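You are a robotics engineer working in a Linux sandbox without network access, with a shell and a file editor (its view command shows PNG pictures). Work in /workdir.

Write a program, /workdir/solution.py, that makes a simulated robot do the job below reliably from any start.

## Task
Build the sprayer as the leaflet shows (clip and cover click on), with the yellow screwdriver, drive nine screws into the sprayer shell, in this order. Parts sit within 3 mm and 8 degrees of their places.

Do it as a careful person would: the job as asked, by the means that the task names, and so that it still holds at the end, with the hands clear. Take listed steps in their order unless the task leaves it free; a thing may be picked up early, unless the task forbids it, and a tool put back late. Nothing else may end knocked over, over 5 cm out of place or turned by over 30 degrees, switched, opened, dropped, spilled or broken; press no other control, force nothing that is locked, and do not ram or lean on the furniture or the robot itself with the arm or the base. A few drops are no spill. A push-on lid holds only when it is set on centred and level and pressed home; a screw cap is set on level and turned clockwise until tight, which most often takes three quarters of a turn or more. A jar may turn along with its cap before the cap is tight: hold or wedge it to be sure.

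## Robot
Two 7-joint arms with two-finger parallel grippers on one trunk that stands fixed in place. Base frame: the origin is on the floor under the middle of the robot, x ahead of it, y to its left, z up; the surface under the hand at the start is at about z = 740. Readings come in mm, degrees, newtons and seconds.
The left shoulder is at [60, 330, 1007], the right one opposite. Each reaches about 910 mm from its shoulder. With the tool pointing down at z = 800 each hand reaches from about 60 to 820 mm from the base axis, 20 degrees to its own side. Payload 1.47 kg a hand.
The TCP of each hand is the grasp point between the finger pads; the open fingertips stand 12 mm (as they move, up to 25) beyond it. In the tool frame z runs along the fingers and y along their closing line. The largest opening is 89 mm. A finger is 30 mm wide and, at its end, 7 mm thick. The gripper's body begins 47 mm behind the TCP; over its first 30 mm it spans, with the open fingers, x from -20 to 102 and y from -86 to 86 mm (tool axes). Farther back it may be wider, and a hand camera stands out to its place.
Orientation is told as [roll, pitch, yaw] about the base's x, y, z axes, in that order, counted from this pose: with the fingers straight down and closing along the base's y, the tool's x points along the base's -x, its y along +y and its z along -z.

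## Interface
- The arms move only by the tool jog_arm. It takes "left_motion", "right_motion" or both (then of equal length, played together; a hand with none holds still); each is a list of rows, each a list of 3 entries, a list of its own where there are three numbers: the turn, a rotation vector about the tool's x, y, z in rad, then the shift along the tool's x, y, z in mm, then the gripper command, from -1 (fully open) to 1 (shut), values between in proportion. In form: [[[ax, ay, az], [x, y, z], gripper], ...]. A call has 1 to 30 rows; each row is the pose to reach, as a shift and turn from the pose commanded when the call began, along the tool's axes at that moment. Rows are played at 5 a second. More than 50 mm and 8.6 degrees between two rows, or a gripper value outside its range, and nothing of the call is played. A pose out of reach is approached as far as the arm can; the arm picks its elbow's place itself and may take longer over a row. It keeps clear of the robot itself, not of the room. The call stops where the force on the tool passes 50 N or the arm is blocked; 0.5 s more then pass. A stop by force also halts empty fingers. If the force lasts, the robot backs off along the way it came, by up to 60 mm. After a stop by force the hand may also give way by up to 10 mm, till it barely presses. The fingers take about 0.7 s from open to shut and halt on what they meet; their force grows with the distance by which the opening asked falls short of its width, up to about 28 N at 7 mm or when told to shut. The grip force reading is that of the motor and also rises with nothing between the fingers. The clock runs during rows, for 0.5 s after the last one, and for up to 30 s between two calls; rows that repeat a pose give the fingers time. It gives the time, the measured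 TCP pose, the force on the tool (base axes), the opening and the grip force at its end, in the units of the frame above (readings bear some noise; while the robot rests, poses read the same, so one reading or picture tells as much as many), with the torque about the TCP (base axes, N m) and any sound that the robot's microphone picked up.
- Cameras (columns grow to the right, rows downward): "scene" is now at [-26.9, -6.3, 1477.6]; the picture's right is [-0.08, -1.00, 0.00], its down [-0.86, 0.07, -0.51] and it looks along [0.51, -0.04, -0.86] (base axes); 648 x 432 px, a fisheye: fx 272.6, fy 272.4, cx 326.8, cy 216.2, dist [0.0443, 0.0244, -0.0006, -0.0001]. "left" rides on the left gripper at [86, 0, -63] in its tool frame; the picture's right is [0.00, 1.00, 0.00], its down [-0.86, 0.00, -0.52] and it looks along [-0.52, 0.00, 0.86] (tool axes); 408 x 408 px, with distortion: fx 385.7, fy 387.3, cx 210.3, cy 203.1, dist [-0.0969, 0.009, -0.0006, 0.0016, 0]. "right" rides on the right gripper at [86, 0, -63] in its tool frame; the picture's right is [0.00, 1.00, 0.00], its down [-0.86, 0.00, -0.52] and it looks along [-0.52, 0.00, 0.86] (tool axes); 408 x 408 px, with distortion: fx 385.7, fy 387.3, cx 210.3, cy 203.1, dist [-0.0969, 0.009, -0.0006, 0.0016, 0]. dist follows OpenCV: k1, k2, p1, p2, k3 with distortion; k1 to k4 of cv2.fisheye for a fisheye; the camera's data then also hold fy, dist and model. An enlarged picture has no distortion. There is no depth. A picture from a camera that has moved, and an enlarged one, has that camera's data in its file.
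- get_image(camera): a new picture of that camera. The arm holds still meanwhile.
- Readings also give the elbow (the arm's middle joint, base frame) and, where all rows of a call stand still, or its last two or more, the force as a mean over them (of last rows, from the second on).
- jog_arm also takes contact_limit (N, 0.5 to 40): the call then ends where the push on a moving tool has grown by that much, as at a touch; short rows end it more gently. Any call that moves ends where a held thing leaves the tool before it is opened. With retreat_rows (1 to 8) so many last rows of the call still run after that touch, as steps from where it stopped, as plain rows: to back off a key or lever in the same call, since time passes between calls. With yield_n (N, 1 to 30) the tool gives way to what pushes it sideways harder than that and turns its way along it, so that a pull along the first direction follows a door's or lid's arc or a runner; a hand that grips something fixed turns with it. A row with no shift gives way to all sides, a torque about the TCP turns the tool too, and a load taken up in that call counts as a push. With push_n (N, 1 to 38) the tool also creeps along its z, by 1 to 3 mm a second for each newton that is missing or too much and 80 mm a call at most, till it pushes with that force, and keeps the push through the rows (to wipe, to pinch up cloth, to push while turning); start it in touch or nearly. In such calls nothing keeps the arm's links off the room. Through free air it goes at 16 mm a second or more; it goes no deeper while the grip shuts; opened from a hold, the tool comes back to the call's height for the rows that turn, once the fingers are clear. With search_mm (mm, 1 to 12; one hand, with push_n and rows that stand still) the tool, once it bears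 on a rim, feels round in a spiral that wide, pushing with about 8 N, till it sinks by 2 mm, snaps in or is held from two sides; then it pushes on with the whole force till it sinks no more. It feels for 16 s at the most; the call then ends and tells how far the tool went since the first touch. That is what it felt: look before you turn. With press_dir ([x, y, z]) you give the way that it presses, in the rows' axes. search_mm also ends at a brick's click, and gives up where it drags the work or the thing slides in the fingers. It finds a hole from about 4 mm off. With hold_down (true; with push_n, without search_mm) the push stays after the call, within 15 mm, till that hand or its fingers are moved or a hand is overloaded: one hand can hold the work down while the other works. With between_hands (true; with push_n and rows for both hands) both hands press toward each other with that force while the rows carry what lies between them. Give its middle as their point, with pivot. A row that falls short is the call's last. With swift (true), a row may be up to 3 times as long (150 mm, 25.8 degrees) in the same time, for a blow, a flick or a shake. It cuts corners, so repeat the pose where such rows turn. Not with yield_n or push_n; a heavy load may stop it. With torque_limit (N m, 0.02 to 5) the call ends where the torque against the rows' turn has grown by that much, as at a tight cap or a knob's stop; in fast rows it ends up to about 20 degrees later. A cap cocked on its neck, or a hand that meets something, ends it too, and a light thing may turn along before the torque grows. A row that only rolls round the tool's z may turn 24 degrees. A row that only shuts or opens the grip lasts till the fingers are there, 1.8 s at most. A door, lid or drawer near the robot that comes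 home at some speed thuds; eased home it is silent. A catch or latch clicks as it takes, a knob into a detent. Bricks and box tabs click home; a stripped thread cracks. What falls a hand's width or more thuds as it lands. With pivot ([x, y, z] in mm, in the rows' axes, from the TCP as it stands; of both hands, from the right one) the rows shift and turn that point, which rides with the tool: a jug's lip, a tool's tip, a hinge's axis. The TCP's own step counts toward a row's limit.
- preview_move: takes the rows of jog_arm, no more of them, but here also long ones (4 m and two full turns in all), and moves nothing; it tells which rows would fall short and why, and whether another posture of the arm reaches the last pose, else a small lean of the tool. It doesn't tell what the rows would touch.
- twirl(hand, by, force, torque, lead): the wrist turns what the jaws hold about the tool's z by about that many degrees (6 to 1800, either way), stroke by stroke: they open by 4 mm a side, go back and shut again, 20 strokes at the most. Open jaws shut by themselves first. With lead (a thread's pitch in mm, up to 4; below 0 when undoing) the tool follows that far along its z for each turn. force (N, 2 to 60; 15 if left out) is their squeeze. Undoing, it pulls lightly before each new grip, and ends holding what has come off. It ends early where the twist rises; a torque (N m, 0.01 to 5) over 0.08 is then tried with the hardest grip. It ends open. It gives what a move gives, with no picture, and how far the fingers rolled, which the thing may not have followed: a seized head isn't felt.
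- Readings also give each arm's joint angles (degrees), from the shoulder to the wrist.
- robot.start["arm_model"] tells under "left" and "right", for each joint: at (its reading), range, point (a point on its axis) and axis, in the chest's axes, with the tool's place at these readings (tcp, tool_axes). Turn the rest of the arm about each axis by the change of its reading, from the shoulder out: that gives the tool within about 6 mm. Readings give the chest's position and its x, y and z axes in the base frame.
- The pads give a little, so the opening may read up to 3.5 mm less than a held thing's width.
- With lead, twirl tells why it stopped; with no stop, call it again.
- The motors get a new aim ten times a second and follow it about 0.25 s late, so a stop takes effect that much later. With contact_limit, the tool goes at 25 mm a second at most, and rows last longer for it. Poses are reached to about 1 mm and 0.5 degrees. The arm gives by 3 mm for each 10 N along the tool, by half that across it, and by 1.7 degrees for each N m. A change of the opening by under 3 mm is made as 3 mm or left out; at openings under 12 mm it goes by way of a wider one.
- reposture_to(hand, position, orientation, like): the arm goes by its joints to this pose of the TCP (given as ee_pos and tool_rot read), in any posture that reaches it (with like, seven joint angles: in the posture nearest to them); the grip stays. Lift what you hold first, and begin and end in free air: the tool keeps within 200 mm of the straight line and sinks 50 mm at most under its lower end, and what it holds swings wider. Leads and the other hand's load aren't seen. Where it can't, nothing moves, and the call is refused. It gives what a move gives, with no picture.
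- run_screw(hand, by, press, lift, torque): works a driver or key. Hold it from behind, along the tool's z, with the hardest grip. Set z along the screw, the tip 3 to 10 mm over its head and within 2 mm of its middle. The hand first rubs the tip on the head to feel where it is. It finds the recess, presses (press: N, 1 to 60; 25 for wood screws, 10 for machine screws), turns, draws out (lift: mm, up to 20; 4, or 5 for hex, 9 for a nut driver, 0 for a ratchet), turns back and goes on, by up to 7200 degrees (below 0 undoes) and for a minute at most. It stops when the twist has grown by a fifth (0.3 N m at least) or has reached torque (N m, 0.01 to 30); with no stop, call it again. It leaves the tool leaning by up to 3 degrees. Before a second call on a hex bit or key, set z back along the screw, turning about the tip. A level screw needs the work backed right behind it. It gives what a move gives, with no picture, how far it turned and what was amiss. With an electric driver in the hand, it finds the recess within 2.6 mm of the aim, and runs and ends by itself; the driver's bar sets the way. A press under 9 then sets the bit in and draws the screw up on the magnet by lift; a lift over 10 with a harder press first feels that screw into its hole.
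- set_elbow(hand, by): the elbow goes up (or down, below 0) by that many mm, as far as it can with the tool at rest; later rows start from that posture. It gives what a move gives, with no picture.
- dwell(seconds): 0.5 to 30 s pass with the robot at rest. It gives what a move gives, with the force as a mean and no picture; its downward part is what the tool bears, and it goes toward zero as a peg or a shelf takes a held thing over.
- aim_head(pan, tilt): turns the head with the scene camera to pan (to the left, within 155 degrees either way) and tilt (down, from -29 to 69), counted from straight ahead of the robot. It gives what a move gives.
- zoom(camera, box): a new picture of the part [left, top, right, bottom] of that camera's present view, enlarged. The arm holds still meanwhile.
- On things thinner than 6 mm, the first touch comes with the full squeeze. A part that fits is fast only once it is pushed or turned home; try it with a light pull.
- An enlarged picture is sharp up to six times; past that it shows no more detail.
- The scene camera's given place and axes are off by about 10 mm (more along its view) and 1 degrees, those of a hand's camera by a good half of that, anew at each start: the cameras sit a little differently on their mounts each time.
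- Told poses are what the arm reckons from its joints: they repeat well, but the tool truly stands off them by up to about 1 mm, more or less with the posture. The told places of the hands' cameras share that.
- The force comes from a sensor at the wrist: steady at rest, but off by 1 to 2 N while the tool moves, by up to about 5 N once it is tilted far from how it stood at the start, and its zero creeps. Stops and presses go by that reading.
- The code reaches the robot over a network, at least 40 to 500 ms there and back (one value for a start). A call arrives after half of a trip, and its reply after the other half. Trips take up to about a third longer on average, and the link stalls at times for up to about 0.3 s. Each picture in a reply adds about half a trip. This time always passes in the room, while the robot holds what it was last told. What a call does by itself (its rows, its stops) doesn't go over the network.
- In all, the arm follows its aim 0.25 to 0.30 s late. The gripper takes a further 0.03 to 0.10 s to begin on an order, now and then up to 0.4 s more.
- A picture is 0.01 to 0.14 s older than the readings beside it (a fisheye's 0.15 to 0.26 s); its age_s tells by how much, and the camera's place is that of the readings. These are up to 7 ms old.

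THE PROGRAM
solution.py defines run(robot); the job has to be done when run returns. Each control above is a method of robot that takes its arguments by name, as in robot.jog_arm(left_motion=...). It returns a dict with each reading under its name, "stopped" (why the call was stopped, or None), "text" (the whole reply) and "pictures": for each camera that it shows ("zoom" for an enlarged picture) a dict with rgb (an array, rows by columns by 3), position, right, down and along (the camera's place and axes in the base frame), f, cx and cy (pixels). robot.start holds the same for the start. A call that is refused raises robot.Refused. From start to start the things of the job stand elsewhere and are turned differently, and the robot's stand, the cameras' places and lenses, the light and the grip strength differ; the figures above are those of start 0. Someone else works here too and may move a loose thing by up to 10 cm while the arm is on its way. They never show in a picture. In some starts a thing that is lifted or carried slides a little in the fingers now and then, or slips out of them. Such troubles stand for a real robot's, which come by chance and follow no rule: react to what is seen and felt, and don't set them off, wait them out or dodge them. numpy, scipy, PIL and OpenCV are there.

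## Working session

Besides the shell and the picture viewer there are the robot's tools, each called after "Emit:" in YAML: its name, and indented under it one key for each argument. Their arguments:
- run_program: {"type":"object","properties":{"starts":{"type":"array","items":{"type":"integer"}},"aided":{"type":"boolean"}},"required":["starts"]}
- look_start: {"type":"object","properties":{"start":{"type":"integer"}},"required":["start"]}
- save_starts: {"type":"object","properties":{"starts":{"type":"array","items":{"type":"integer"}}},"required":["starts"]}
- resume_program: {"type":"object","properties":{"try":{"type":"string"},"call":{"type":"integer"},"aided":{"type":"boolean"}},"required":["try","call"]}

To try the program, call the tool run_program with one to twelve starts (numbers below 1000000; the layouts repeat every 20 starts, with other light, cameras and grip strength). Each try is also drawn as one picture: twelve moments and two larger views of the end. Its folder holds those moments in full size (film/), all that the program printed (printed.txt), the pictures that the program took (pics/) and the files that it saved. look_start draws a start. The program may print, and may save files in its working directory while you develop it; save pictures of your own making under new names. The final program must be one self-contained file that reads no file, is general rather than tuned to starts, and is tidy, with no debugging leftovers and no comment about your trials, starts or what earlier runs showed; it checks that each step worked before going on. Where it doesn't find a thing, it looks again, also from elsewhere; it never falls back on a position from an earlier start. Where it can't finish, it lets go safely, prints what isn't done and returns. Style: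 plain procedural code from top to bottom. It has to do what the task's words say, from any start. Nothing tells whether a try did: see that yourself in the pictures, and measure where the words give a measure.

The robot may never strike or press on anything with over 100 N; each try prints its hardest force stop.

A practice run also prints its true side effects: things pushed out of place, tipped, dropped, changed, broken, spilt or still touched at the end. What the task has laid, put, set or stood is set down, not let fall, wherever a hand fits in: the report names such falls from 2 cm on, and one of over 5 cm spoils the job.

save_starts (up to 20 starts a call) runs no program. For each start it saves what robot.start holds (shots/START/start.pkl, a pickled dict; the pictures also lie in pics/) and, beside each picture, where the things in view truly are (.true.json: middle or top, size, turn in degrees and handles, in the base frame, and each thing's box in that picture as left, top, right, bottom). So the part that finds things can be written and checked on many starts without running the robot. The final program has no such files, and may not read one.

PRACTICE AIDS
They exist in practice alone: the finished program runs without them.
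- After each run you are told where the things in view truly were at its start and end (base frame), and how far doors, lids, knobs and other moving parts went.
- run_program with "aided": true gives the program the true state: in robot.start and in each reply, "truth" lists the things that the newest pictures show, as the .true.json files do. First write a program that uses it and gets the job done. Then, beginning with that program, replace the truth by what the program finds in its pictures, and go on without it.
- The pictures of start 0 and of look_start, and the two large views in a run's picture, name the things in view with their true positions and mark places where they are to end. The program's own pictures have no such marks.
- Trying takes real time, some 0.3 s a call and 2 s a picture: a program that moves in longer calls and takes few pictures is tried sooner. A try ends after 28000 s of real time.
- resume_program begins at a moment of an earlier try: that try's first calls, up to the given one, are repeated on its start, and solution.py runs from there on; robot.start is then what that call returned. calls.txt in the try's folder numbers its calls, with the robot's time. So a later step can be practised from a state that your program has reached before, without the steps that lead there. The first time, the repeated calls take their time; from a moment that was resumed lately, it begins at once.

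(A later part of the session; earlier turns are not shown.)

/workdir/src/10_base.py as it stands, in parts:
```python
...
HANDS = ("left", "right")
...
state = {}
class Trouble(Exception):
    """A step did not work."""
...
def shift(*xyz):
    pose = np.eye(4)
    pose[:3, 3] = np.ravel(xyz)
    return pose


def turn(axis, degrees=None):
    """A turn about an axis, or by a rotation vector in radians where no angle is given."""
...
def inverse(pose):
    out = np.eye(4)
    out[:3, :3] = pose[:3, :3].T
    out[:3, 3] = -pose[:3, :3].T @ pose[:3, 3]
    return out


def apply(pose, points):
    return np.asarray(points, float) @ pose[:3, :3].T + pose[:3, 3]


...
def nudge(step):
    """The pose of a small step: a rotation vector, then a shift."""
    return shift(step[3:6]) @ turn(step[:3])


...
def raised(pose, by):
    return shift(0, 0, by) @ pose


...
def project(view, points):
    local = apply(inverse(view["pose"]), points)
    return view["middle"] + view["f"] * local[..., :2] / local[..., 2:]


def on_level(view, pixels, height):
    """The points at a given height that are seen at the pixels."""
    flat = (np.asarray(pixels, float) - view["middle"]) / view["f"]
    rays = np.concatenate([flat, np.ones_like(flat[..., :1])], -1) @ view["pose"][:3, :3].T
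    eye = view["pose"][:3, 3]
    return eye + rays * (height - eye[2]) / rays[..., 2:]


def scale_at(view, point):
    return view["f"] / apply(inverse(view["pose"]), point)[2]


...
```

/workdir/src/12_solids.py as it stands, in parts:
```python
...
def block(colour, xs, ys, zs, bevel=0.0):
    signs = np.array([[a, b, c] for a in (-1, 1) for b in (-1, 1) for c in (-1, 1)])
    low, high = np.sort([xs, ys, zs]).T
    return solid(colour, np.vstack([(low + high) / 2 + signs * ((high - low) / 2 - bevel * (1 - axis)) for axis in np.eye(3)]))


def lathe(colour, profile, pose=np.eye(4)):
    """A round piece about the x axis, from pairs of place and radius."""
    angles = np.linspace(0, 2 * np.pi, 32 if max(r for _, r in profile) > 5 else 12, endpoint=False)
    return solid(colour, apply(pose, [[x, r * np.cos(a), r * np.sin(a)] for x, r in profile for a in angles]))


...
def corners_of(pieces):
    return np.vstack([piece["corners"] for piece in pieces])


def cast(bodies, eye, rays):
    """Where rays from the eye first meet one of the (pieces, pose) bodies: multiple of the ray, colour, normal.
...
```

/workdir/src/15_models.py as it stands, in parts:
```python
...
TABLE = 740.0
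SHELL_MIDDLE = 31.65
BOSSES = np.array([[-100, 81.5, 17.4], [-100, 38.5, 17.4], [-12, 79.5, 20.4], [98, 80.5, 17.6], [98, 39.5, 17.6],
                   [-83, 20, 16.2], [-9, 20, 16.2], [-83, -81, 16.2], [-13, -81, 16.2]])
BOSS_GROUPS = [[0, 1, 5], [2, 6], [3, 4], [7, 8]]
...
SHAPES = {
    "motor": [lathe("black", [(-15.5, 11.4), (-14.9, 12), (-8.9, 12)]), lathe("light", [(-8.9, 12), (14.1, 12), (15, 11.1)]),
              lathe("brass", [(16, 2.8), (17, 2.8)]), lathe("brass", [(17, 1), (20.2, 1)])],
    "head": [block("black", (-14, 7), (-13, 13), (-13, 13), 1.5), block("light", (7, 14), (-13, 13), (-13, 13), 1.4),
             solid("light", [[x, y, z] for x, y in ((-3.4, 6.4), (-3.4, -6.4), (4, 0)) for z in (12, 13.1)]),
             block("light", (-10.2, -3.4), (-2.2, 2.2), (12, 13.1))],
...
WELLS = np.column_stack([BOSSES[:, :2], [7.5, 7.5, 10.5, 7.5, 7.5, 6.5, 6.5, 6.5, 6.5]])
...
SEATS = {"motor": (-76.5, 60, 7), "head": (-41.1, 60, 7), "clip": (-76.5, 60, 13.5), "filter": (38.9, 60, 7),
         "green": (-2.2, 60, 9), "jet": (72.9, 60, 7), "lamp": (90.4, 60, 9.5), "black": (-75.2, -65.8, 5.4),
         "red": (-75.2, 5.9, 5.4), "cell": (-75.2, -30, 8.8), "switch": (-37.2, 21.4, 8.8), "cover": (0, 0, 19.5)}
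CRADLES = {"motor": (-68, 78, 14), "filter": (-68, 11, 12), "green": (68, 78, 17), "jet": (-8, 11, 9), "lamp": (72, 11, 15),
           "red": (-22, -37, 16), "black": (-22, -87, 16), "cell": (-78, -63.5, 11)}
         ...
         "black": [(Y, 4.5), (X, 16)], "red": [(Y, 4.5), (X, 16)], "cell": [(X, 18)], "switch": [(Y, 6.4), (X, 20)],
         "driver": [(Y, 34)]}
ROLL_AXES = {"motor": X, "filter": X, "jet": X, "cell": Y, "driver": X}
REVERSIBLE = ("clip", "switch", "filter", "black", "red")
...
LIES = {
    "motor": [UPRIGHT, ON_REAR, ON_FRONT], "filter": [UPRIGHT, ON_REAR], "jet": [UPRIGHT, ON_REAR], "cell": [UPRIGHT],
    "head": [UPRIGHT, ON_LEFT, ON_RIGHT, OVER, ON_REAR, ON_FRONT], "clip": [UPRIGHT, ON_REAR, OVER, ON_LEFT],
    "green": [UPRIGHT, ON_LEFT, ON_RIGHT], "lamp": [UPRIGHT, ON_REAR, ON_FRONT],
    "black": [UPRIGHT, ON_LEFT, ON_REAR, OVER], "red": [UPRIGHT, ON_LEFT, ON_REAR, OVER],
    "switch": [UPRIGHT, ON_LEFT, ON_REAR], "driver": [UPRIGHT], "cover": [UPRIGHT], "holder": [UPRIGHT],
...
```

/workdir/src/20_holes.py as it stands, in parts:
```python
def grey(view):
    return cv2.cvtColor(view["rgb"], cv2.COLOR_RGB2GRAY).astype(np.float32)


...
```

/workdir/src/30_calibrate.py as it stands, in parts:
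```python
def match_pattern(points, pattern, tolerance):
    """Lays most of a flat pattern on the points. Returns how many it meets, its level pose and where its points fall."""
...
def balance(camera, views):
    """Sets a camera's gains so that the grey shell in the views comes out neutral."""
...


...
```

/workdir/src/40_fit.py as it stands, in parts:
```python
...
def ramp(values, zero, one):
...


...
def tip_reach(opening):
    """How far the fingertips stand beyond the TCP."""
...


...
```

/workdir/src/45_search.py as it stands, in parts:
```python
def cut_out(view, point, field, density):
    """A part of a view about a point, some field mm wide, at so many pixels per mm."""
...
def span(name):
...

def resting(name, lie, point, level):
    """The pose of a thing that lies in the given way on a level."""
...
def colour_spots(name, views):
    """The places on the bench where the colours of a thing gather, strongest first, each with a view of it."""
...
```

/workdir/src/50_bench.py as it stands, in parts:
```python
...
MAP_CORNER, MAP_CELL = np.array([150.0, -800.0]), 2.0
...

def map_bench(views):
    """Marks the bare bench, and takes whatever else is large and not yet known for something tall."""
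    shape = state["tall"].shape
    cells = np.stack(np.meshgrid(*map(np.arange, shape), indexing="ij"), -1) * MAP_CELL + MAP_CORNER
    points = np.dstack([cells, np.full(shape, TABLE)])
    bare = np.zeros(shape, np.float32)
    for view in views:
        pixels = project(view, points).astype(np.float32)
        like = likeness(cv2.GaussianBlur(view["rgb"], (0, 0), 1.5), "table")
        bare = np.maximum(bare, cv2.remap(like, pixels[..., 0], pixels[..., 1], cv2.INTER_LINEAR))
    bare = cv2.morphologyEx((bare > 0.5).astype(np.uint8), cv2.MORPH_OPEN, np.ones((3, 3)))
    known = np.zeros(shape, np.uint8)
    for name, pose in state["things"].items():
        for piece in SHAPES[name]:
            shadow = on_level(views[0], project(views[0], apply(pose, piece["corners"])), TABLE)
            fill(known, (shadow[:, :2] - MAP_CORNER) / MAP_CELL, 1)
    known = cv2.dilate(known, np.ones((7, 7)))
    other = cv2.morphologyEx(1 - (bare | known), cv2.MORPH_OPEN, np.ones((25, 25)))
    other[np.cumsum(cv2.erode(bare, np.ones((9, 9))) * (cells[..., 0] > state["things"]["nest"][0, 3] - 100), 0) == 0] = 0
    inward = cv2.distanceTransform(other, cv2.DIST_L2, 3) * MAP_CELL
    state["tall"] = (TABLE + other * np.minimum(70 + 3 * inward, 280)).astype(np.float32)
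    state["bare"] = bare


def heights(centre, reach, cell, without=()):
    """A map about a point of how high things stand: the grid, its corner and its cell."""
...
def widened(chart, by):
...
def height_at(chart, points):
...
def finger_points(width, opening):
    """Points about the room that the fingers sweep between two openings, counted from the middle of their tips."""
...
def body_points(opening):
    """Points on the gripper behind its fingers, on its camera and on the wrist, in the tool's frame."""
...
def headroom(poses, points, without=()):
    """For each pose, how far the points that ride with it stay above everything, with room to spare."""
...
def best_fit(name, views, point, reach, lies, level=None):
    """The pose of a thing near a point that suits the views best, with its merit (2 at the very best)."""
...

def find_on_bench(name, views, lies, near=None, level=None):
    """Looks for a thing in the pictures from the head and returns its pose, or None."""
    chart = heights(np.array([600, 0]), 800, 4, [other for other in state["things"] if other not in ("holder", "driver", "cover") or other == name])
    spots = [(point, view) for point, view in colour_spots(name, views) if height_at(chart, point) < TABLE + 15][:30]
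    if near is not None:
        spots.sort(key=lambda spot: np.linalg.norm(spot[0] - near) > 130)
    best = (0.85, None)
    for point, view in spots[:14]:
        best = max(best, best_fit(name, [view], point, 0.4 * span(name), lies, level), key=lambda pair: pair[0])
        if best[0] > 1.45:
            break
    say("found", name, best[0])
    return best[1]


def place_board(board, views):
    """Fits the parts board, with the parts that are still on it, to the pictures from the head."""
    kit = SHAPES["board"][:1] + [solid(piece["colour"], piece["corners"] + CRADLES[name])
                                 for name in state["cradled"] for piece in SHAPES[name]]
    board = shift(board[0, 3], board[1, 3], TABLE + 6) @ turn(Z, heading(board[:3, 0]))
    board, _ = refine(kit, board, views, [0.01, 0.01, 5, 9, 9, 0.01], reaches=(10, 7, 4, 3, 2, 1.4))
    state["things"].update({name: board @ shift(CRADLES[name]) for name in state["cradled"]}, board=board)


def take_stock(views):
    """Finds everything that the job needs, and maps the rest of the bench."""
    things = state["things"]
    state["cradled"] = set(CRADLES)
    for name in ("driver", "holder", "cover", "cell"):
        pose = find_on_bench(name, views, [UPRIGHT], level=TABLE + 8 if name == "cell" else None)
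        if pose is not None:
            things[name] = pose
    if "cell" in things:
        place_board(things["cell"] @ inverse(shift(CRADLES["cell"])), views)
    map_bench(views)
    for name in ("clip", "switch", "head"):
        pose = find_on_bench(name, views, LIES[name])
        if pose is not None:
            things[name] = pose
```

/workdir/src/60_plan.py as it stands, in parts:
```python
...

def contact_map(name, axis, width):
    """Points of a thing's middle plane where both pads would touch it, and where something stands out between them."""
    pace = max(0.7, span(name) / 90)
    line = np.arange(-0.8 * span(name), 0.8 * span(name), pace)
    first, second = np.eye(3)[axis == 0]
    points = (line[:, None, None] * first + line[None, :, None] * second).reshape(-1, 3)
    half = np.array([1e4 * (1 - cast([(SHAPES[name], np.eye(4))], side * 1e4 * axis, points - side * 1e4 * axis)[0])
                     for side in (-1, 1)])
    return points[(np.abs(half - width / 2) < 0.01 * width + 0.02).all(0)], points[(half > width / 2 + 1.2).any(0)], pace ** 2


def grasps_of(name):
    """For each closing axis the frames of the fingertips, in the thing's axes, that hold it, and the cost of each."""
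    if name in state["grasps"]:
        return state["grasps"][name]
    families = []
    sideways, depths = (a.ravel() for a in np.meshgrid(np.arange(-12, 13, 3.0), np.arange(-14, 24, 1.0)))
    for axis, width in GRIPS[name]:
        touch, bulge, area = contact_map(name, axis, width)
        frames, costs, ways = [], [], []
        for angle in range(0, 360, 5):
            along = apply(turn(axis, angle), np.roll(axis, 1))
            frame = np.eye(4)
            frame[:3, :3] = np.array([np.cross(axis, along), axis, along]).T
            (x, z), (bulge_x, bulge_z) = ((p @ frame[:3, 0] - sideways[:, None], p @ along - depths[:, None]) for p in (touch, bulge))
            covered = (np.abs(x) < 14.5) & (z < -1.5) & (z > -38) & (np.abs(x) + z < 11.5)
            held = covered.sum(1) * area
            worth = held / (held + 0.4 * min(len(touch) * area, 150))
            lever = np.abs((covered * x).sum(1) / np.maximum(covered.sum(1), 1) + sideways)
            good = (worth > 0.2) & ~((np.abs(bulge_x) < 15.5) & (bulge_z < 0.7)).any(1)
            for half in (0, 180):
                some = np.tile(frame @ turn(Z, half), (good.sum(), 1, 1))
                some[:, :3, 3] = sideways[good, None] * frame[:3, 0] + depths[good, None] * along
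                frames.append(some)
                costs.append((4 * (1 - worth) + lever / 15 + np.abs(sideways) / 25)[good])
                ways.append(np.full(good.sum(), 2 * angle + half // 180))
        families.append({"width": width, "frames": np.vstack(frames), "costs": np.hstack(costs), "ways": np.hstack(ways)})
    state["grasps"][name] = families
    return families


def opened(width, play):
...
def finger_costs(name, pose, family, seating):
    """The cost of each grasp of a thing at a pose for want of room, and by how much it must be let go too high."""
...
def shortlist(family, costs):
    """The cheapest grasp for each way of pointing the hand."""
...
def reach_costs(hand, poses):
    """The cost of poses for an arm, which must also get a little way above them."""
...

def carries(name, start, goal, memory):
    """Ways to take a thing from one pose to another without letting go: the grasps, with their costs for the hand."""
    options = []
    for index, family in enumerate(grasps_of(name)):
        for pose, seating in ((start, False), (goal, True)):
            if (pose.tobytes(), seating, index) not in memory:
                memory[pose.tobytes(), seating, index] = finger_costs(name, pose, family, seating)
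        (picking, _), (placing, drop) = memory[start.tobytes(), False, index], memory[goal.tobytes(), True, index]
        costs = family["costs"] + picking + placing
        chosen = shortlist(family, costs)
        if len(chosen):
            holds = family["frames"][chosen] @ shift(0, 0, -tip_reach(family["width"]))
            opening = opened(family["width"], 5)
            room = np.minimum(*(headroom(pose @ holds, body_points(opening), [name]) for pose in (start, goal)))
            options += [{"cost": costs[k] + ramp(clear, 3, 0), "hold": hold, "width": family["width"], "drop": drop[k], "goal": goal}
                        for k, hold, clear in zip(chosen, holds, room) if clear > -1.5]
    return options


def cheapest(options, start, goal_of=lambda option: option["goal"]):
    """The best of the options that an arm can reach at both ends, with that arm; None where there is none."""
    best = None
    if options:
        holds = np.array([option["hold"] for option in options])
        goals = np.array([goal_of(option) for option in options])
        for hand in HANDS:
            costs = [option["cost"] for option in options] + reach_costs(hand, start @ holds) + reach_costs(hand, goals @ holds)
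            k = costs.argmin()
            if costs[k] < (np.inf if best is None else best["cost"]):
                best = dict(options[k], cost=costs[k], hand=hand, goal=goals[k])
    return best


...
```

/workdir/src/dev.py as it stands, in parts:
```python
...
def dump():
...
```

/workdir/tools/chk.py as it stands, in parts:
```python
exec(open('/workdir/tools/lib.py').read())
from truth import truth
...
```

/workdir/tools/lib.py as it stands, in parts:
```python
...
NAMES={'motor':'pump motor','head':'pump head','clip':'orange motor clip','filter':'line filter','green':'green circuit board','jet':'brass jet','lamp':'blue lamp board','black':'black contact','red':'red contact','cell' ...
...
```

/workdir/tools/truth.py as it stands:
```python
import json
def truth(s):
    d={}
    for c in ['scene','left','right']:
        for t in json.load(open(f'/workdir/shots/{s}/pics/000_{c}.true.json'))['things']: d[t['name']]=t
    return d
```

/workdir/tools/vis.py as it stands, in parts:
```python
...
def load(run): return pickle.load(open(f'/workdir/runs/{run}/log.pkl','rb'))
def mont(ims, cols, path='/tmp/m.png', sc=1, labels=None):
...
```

View /tmp/m.png

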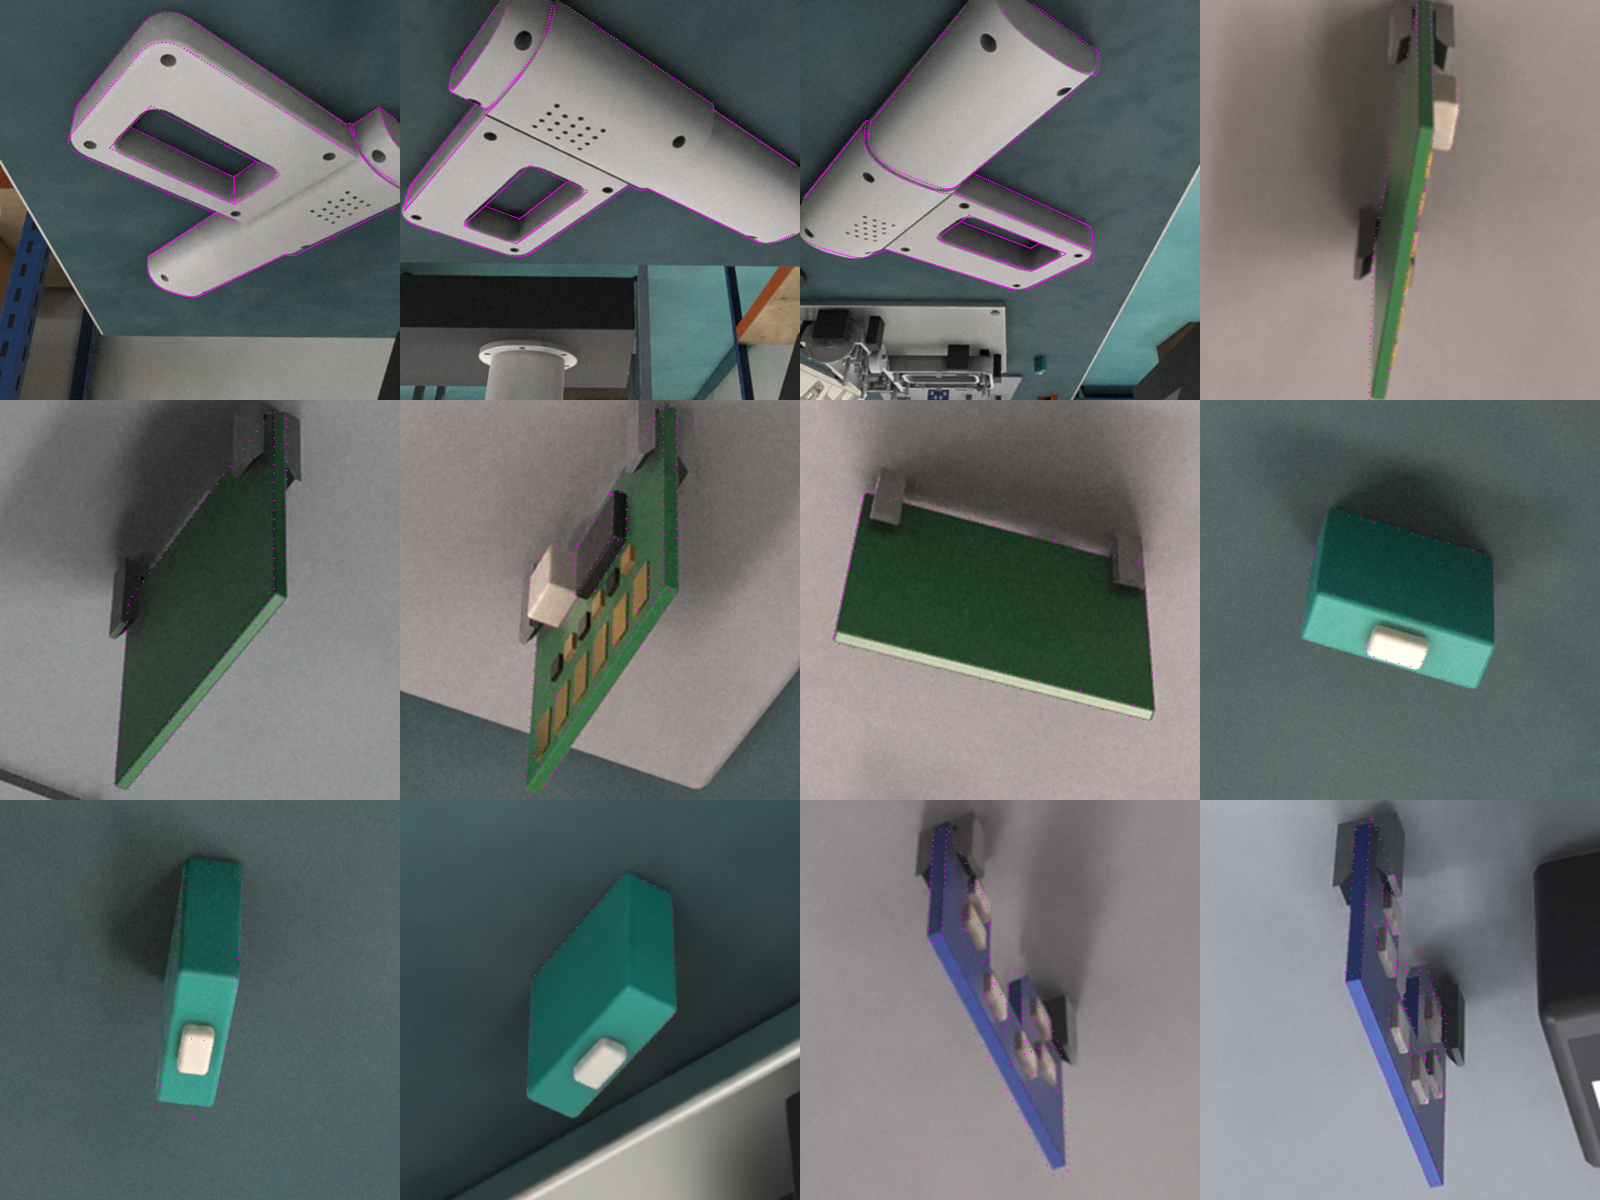

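```bash
cd /workdir; cat > tools/ed.py <<'E'
def sub(p,a,b,n=1):
    s=open(p).read(); assert a in s,(p,a); open(p,'w').write(s.replace(a,b) if n==0 else s.replace(a,b,n))
def cut(p,a,b,new):
    s=open(p).read(); i=s.index(a); j=s.index(b,i) if b else len(s); open(p,'w').write(s[:i]+new+s[j:])
E
cat >> src/40_fit.py <<'E'


def find_wells(view, point):
    """Pixels of the dark spots in a view that are of a well's size at the distance of the point."""
    scale = scale_at(view, point)
    image = cv2.GaussianBlur(grey(view), (0, 0), 0.7)
    ground = cv2.morphologyEx(image, cv2.MORPH_CLOSE, cv2.getStructuringElement(cv2.MORPH_ELLIPSE, (2 * int(5 * scale) + 1,) * 2))
    _, _, boxes, middles = cv2.connectedComponentsWithStats(((image < 0.68 * ground) & (ground > 60)).astype(np.uint8))
    area = boxes[:, 4] / scale ** 2
    return middles[(area > 12) & (area < 60) & (boxes[:, 2:4].max(1) < 11 * scale) & (boxes[:, 4] > 0.45 * boxes[:, 2] * boxes[:, 3])]


def fit_wells(pose, views, freedom):
    """Fits the cover, from a few mm off, to its wells in the views. Returns the pose and how many sightings agree."""
    spread = np.concatenate([np.radians(freedom[:3]), freedom[3:]])
    outward = np.column_stack([np.zeros(9), (WELLS[:, 1] > 30) * (WELLS[:, 1] - 60) / 28, np.ones(9)])
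    spots = []
    for view in views:
        towards = apply(inverse(pose), view["pose"][:3, 3]) - WELLS
        facing = (outward * towards).sum(1) > 0.4 * np.linalg.norm(outward, axis=1) * np.linalg.norm(towards, axis=1)
        spots += [(view, well, find_wells(view, well_point)) for well, well_point in zip(WELLS[facing], apply(pose, WELLS[facing]))]
    spots = [spot for spot in spots if len(spot[2])]

    def misses(values):
        out = []
        for view, well, pixels in spots:
            point = apply(pose @ nudge(values * spread), well)
            offsets = (pixels - project(view, point)) / scale_at(view, point)
            out.append(offsets[np.linalg.norm(offsets, axis=1).argmin()])
        return np.array(out).reshape(-1, 2)

    values = np.zeros(6)
    for scale in (4, 1.5, 0.5):
        values = least_squares(lambda v: np.append(misses(v), 0.2 * v), values, loss="cauchy", f_scale=scale).x
    return pose @ nudge(values * spread), (np.linalg.norm(misses(values), axis=1) < 0.9).sum()
E
python3 - <<'E'
exec(open('tools/ed.py').read())
p='src/50_bench.py'
cut(p,'def find_on_bench','def place_board','''def cover_places(views):
    """Where the pattern of the cover's wells shows in the pictures from the head."""
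    height = TABLE + 13.5 + WELLS[:, 2].mean()
    points = [on_level(view, pixel, height) for view in views
              for pixel in find_wells(view, on_level(view, np.array(view["rgb"].shape[1::-1]) / 2, height))]
    score, pose, _ = match_pattern(np.reshape(points, (-1, 3)), WELLS, 5.0)
    say("found cover", score)
    return [raised(pose, TABLE + 13.5)] if score > 4.2 else []


def places_of(name, views, near=None, level=None):
    """Yields poses at which a thing seems to lie in the pictures from the head, the likely ones first."""
    if name == "cover":
        yield from cover_places(views)
        return
    chart = heights(np.array([600, 0]), 800, 3, [other for other in state["things"] if other not in FIXTURES or other == name])
    spots = [(point, view) for point, view in colour_spots(name, views) if height_at(chart, point) < TABLE + 25][:30]
    if near is not None:
        spots.sort(key=lambda spot: np.linalg.norm(spot[0] - near) > 130)
    doubtful = []
    for point, view in spots[:16]:
        merit, pose = best_fit(name, [view], point, 0.4 * span(name), LIES[name][:1] if level else LIES[name], level)
        if height_at(widened(chart, 5), pose[:3, 3]) < TABLE + 22:
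            say("found", name, merit, pose[:3, 3])
            if merit > 1.4:
                yield pose
            elif merit > 0.8:
                doubtful.append((merit, pose))
    yield from [pose for _, pose in sorted(doubtful, key=lambda pair: -pair[0])[:3]]


''')
cut(p,'def take_stock',None,'''def note_place(name, views, level=None):
    pose = next(places_of(name, views, level=level), None)
    if pose is not None:
        state["things"][name] = pose


def take_stock():
    """Finds everything that the job needs, and maps the rest of the bench."""
    views = survey()
    state["cradled"] = set(CRADLES)
    for name in ("cover", "driver", "holder"):
        note_place(name, views)
    note_place("cell", views, TABLE + 8)
    if "cell" in state["things"]:
        place_board(state["things"]["cell"] @ inverse(shift(CRADLES["cell"])), views)
    map_bench(views)
    for name in ("clip", "switch", "head"):
        note_place(name, views)
''')
p='src/15_models.py'
sub(p,'''         "driver": [(Y, 34)]}
''','''         "driver": [(Y, 34)], "cover": [(X, 15)]}
# The big things are taken by a piece near their centre of weight: the grip's front bar, and the driver's waist.
HANDLES = {"cover": ([block("light", (-7.5, 7.5), (-16, 16), (-10, 10))], (-9.5, -20, -3.5)),
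           "driver": ([lathe("black", [(-16, 17), (16, 17)])], (-20, 0, 0))}
FIXTURES = ("shell", "nest", "holder", "driver", "cover")
''')

p='src/60_plan.py'
cut(p,'def contact_map','def grasps_of','''def contact_map(pieces, axis, width):
    """Points of a thing's middle plane where both pads would touch it, and where something stands out between them."""
    size = np.abs(corners_of(pieces)).max() + 2
    line = np.arange(-size, size, 0.7)
    first, second = np.eye(3)[axis == 0]
    points = (line[:, None, None] * first + line[None, :, None] * second).reshape(-1, 3)
    half = np.array([1e4 * (1 - cast([(pieces, np.eye(4))], side * 1e4 * axis, points - side * 1e4 * axis)[0]) for side in (-1, 1)])
    return points[(np.abs(half - width / 2) < 0.01 * width + 0.02).all(0)], points[(half > width / 2 + 1.2).any(0)], 0.7 ** 2


''')
sub(p,'''    families = []
''','''    families, (pieces, middle) = [], HANDLES.get(name, (SHAPES[name], np.zeros(3)))
''')
sub(p,'contact_map(name, axis, width)','contact_map(pieces, axis, width)')
sub(p,'some[:, :3, 3] = sideways[good, None]','some[:, :3, 3] = middle + sideways[good, None]')
cut(p,'def carries','def cheapest','''def fouls(name, hold, opening):
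    """Whether a part of a big thing would be in the way of the hand that takes it."""
    points = apply(hold, np.vstack([body_points(opening), finger_points(opening, opening)[::3] + [0, 0, 25]]))
    return any(((points @ piece["planes"][:, :3].T + piece["planes"][:, 3]).max(1) < 3).any() for piece in SHAPES[name])


def holds_for(name, stations, memory):
    """The grasps that leave the hand room at each (pose, seating) station of a thing, with their costs."""
    options = []
    for index, family in enumerate(grasps_of(name)):
        costs = family["costs"]
        for pose, seating in stations:
            key = (pose.tobytes(), seating, index)
            if key not in memory:
                memory[key] = finger_costs(name, pose, family, seating)
            costs, drop = costs + memory[key][0], memory[key][1]
        chosen = shortlist(family, costs)
        if len(chosen):
            holds = family["frames"][chosen] @ shift(0, 0, -tip_reach(family["width"]))
            opening = opened(family["width"], 5)
            room = np.min([headroom(pose @ holds, body_points(opening), [name]) for pose, _ in stations], axis=0)
            options += [{"cost": costs[k] + ramp(clear, 3, 0), "hold": hold, "width": family["width"], "drop": drop[k], "goal": pose}
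                        for k, hold, clear in zip(chosen, holds, room)
                        if clear > -1.5 and not (name in HANDLES and fouls(name, hold, opening))]
    return options


''')
cut(p,'def cheapest',None,'''def cheapest(options, start, goal=None):
    """The best of the options that an arm can reach at both ends, with that arm; None where there is none."""
    best = None
    if options:
        holds = np.array([option["hold"] for option in options])
        goals = np.array([option["goal"] if goal is None else goal for option in options])
        for hand in HANDS:
            costs = [option["cost"] for option in options] + reach_costs(hand, start @ holds)
            near = np.isfinite(costs)
            costs[near] += reach_costs(hand, goals[near] @ holds[near])
            k = costs.argmin()
            if costs[k] < (np.inf if best is None else best["cost"]):
                best = dict(options[k], cost=costs[k], hand=hand, goal=goals[k])
    return best


def free_spots(name, count):
    """Places on the bare bench with much room about them that both arms reach well."""
    cells = map_cells()
    clear = (state["bare"] > 0) & (height_at(heights(np.array([600, 0]), 800, MAP_CELL, [name]), cells) == TABLE)
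    room = cv2.distanceTransform(clear.astype(np.uint8), cv2.DIST_L2, 5) * MAP_CELL
    far = np.max([np.linalg.norm(cells - state["arm_model"][hand]["point"][0][:2], axis=-1) for hand in HANDS], axis=0)
    merit = np.where(room > span(name) / 2 + 12, np.minimum(room, 50) - 0.25 * np.maximum(far - 600, 0) - 0.01 * far, -np.inf)
    spots = []
    while len(spots) < count and np.isfinite(merit.max()):
        spots.append(cells[np.unravel_index(merit.argmax(), merit.shape)])
        merit[np.linalg.norm(cells - spots[-1], axis=-1) < 120] = -np.inf
    return spots


def seats_of(name):
    seat = state["things"]["shell"] @ shift(SEATS[name])
    return [seat, seat @ turn(Z, 180)] if name in REVERSIBLE and name not in state["cradled"] else [seat]


def into_seat(name, start, memory):
    return [option for seat in seats_of(name) for option in holds_for(name, [(start, False), (seat, True)], memory)]


def relay(name, start, memory):
    """The best carry to a stop on the bench from which a thing gets into its seat, or at least lies better."""
    best = None
    for spot in free_spots(name, 4):
        for lie in LIES[name][1:] if name in ("green", "lamp") else LIES[name]:
            stops = [resting(name, turn(Z, yaw) @ lie, spot, TABLE) for yaw in range(0, 360, 30)]
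            there, onward = holds_for(name, [(start, False), (stops[0], True)], memory), into_seat(name, stops[0], memory)
            for stop in stops:
                first = cheapest(there, start, stop)
                if first is not None:
                    second = cheapest(onward, stop)
                    cost = first["cost"] + (second["cost"] if second else 20 - 3 * lie[2, 2] + 9 * (lie[2, :3] @ start[2, :3] > 0.9))
                    if best is None or cost < best["cost"]:
                        best = dict(first, cost=cost)
        if best is not None and best["cost"] < 12:
            break
    return best


def plan(name):
    """The next carry of a part: into its seat, or where that can't be done well, to a stop on the bench."""
    start, memory = state["things"][name], {}
    direct = cheapest(into_seat(name, start, memory), start)
    if direct is None or direct["cost"] > 6 and name not in state["cradled"]:
        detour = relay(name, start, memory)
        if detour is not None and (direct is None or detour["cost"] < direct["cost"] + 2):
            return dict(detour, final=False)
    if direct is None:
        raise Trouble(f"there is no way to grasp the {name}")
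    return dict(direct, final=True)


def over_well(well, yaw, above):
    """The pose of the driver upright with its nose so far above the mouth of a well."""
    return shift(apply(state["things"]["cover"], WELLS[well]) + [0, 0, NOSE + above]) @ turn(Z, yaw) @ turn(Y, 90)


def plan_driver(start):
    """A grasp of the driver with which one arm gets it upright into every well; None where there is none."""
    options, best = holds_for("driver", [(start, False)], {}), None
    for hand in HANDS:
        costs = [option["cost"] for option in options] + reach_costs(hand, np.array([start @ option["hold"] for option in options]))
        for k in np.argsort(costs)[:np.isfinite(costs).sum()]:
            hold, yaws = options[k]["hold"], range(0, 360, 20)
            if hold[0, 2] < -0.2 or best is not None and costs[k] > best["cost"]:
                continue
            poses = np.array([over_well(well, yaw, -8) @ hold for yaw in yaws for well in (0, 3, 4, 7, 8)])
            tight = headroom(poses, body_points(41), ["driver"]) < 8
            total = costs[k] + 1 - hold[0, 2] + 2 * np.where(tight, np.inf, reach_costs(hand, poses)).reshape(-1, 5).max(1)
            if total.min() < (np.inf if best is None else best["cost"]):
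                best = dict(options[k], cost=total.min(), hand=hand, yaw=yaws[total.argmin()], final=False)
    return best
''')
sub('src/15_models.py','SHELL_MIDDLE = 31.65\n','SHELL_MIDDLE = 31.65\nNOSE = 91.0\n')
p='src/50_bench.py'
sub(p,'''def map_bench(views):''','''def map_cells():
    return np.stack(np.meshgrid(*map(np.arange, state["tall"].shape), indexing="ij"), -1) * MAP_CELL + MAP_CORNER


def map_bench(views):''')
sub(p,'''    shape = state["tall"].shape
    cells = np.stack(np.meshgrid(*map(np.arange, shape), indexing="ij"), -1) * MAP_CELL + MAP_CORNER
''','''    shape, cells = state["tall"].shape, map_cells()
''')
E
cat > /tmp/b.py <<'E'
exec(open('/workdir/tools/lib.py').read())
from truth import truth
import time
said=[]
def say(*a): said.append(a)
ims=[]
for s in map(int,sys.argv[1:]):
    L=load('013_start%d'%s); st=L[-1]['state']; vs=[v for v in L if v['tag']=='survey']; T=truth(s%20)
    state.clear(); state.update(st); state['things']={k:st['things'][k] for k in ('shell','nest')}; state['tall']=np.full((450,800),TABLE,np.float32)
    state['scene']['gains']=np.ones(3); sp=st['things']['shell'][:3,3]
    balance('scene',[cut_out(min(vs,key=lambda v:np.abs(project(v,sp)-324).max()),sp,200,1.5)])
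    for v in vs: v['rgb']=np.clip(v['rgb']*state['scene']['gains'],0,255).astype(np.uint8)
    def survey(): return vs
    t0=time.time(); said.clear(); take_stock(); t1=time.time()
    out=[]
    for n in ('head','clip','switch','cover','driver','cell'):
        if n not in state['things']: out.append(n+' MISSING'); continue
        if NAMES[n] in T: out.append('%s %.1f'%(n,np.linalg.norm(state['things'][n][:3,3]-T[NAMES[n]]['centre'])))
    print(s,'%.0fs'%(t1-t0),' '.join(out),[(a[1][:2],round(float(a[2]),2)) if len(a)>2 else round(a[1],1) for a in said],flush=True)
    pickle.dump(dict(state),open('/tmp/st%d.pkl'%s,'wb'))
    g=heights(np.array([600.,0]),800,2)[0][175:625]; im=np.dstack([np.clip((g-740)*4,0,255),state['bare']*100,np.clip((g-740),0,255)]).astype(np.uint8)
    for p in free_spots('clip',4): cv2.circle(im,tuple(int(x) for x in ((p-MAP_CORNER)/2)[::-1]),6,(255,255,255),-1)
    cv2.imwrite('/tmp/map%d.png'%s,im[::-1,::-1,::-1])
E
export OMP_NUM_THREADS=1; python3 /tmp/b.py 21 23 24 25 26 > /tmp/o1 2>&1 & python3 /tmp/b.py 27 28 29 30 > /tmp/o2 2>&1; wait; cat /tmp/o1 /tmp/o2; python3 -c "
import sys; sys.path.insert(0,'tools')
from vis import *
mont([cv2.imread('/tmp/map%d.png'%s)[:,:,::-1] for s in (21,23,24,25,26,27,28,29,30)],3,sc=0.6)"
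```

```text
21 10s head 4.6 clip 3.7 switch 0.5 cover 0.8 driver 1.5 cell 1.2 [np.float64(6.9), ('dr', -0.23), ('dr', 1.6), ('ho', 1.39), ('ho', 0.18), ('ho', 0.76), ('ho', 0.14), ('ho', 0.0), ('ho', -0.06), ('ho', 0.06), ('ho', -0.18), ('ho', -0.14), ('ho', -0.29), ('ho', -0.2), ('ho', -0.15), ('ho', -0.14), ('ho', -0.21), ('ho', -0.34), ('ho', -0.31), ('ce', 1.74), ('cl', 1.88), ('sw', 1.83), ('he', 1.35), ('he', 1.07), ('he', 1.35), ('he', 1.76)]
23 6s head 4.1 clip 0.5 switch 0.6 cover 0.8 driver 2.7 cell 1.4 [np.float64(6.0), ('dr', 1.85), ('ho', 1.44), ('ce', 1.72), ('cl', 1.84), ('sw', 1.73), ('he', 0.93), ('he', 1.78)]
24 8s head 1.5 clip 1.8 cover 1.5 driver 5.9 cell 3.2 [np.float64(6.0), ('dr', 1.66), ('ho', 0.9), ('ho', 1.4), ('ho', 0.75), ('ho', -0.12), ('ho', -0.08), ('ho', -0.12), ('ho', 0.01), ('ho', -0.19), ('ho', -0.26), ('ho', -0.17), ('ho', -0.2), ('ho', -0.27), ('ho', -0.26), ('ho', -0.26), ('ho', -0.28), ('ce', 1.13), ('ce', 1.75), ('cl', 1.85), ('sw', 1.83), ('he', 1.9)]
25 5s head 0.5 clip 1.0 switch 0.6 cover 0.5 driver 2.2 cell 1.3 [np.float64(6.9), ('dr', 1.69), ('ho', 1.42), ('ce', 0.8), ('ce', 1.74), ('cl', 1.8), ('sw', 1.72), ('he', 1.86)]
26 6s head 0.9 clip 1.3 switch 0.4 cover 1.9 driver 1.6 cell 0.9 [np.float64(8.8), ('dr', 1.67), ('ho', 1.48), ('ce', 1.75), ('cl', 1.72), ('sw', 1.86), ('he', 1.88)]
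27 15s head 1.2 clip 1.3 switch 1.5 cover 0.5 driver 1.3 cell 1.7 [np.float64(8.9), ('dr', 1.48), ('ho', 1.37), ('ho', 0.27), ('ho', 0.16), ('ho', 0.04), ('ho', 0.35), ('ho', 0.03), ('ho', -0.08), ('ho', 0.08), ('ho', 0.05), ('ho', -0.02), ('ho', -0.09), ('ho', -0.14), ('ho', -0.3), ('ho', -0.09), ('ho', 0.12), ('ce', 1.76), ('cl', 1.8), ('sw', 1.8), ('he', 1.08), ('he', 0.8), ('he', 0.72), ('he', 1.07), ('he', 1.79)]
28 9s head 1.0 clip 4.7 switch 0.6 cover 1.0 driver 0.7 cell 1.7 [np.float64(6.9), ('dr', 1.69), ('ho', 1.38), ('ho', 0.84), ('ho', -0.01), ('ho', -0.03), ('ho', -0.23), ('ho', -0.27), ('ho', -0.24), ('ho', -0.26), ('ho', -0.26), ('ho', -0.32), ('ho', -0.33), ('ho', -0.21), ('ho', -0.35), ('ho', -0.27), ('ho', -0.26), ('ce', 1.74), ('cl', 1.86), ('sw', 1.85), ('he', 0.93), ('he', 0.86), ('he', 1.88)]
29 5s head 1.4 clip 2.4 switch 0.9 cover 0.8 driver 2.0 cell 1.0 [np.float64(8.9), ('dr', 1.72), ('ho', 1.44), ('ce', 0.91), ('ce', 1.76), ('cl', 1.83), ('sw', 1.7), ('he', 1.83)]
30 4s head 0.3 clip 1.3 switch 1.0 cover 0.7 driver 1.6 cell 1.1 [np.float64(8.9), ('dr', 1.72), ('ho', 1.44), ('ce', 1.67), ('cl', 1.78), ('sw', 1.82), ('he', 1.75)]
```

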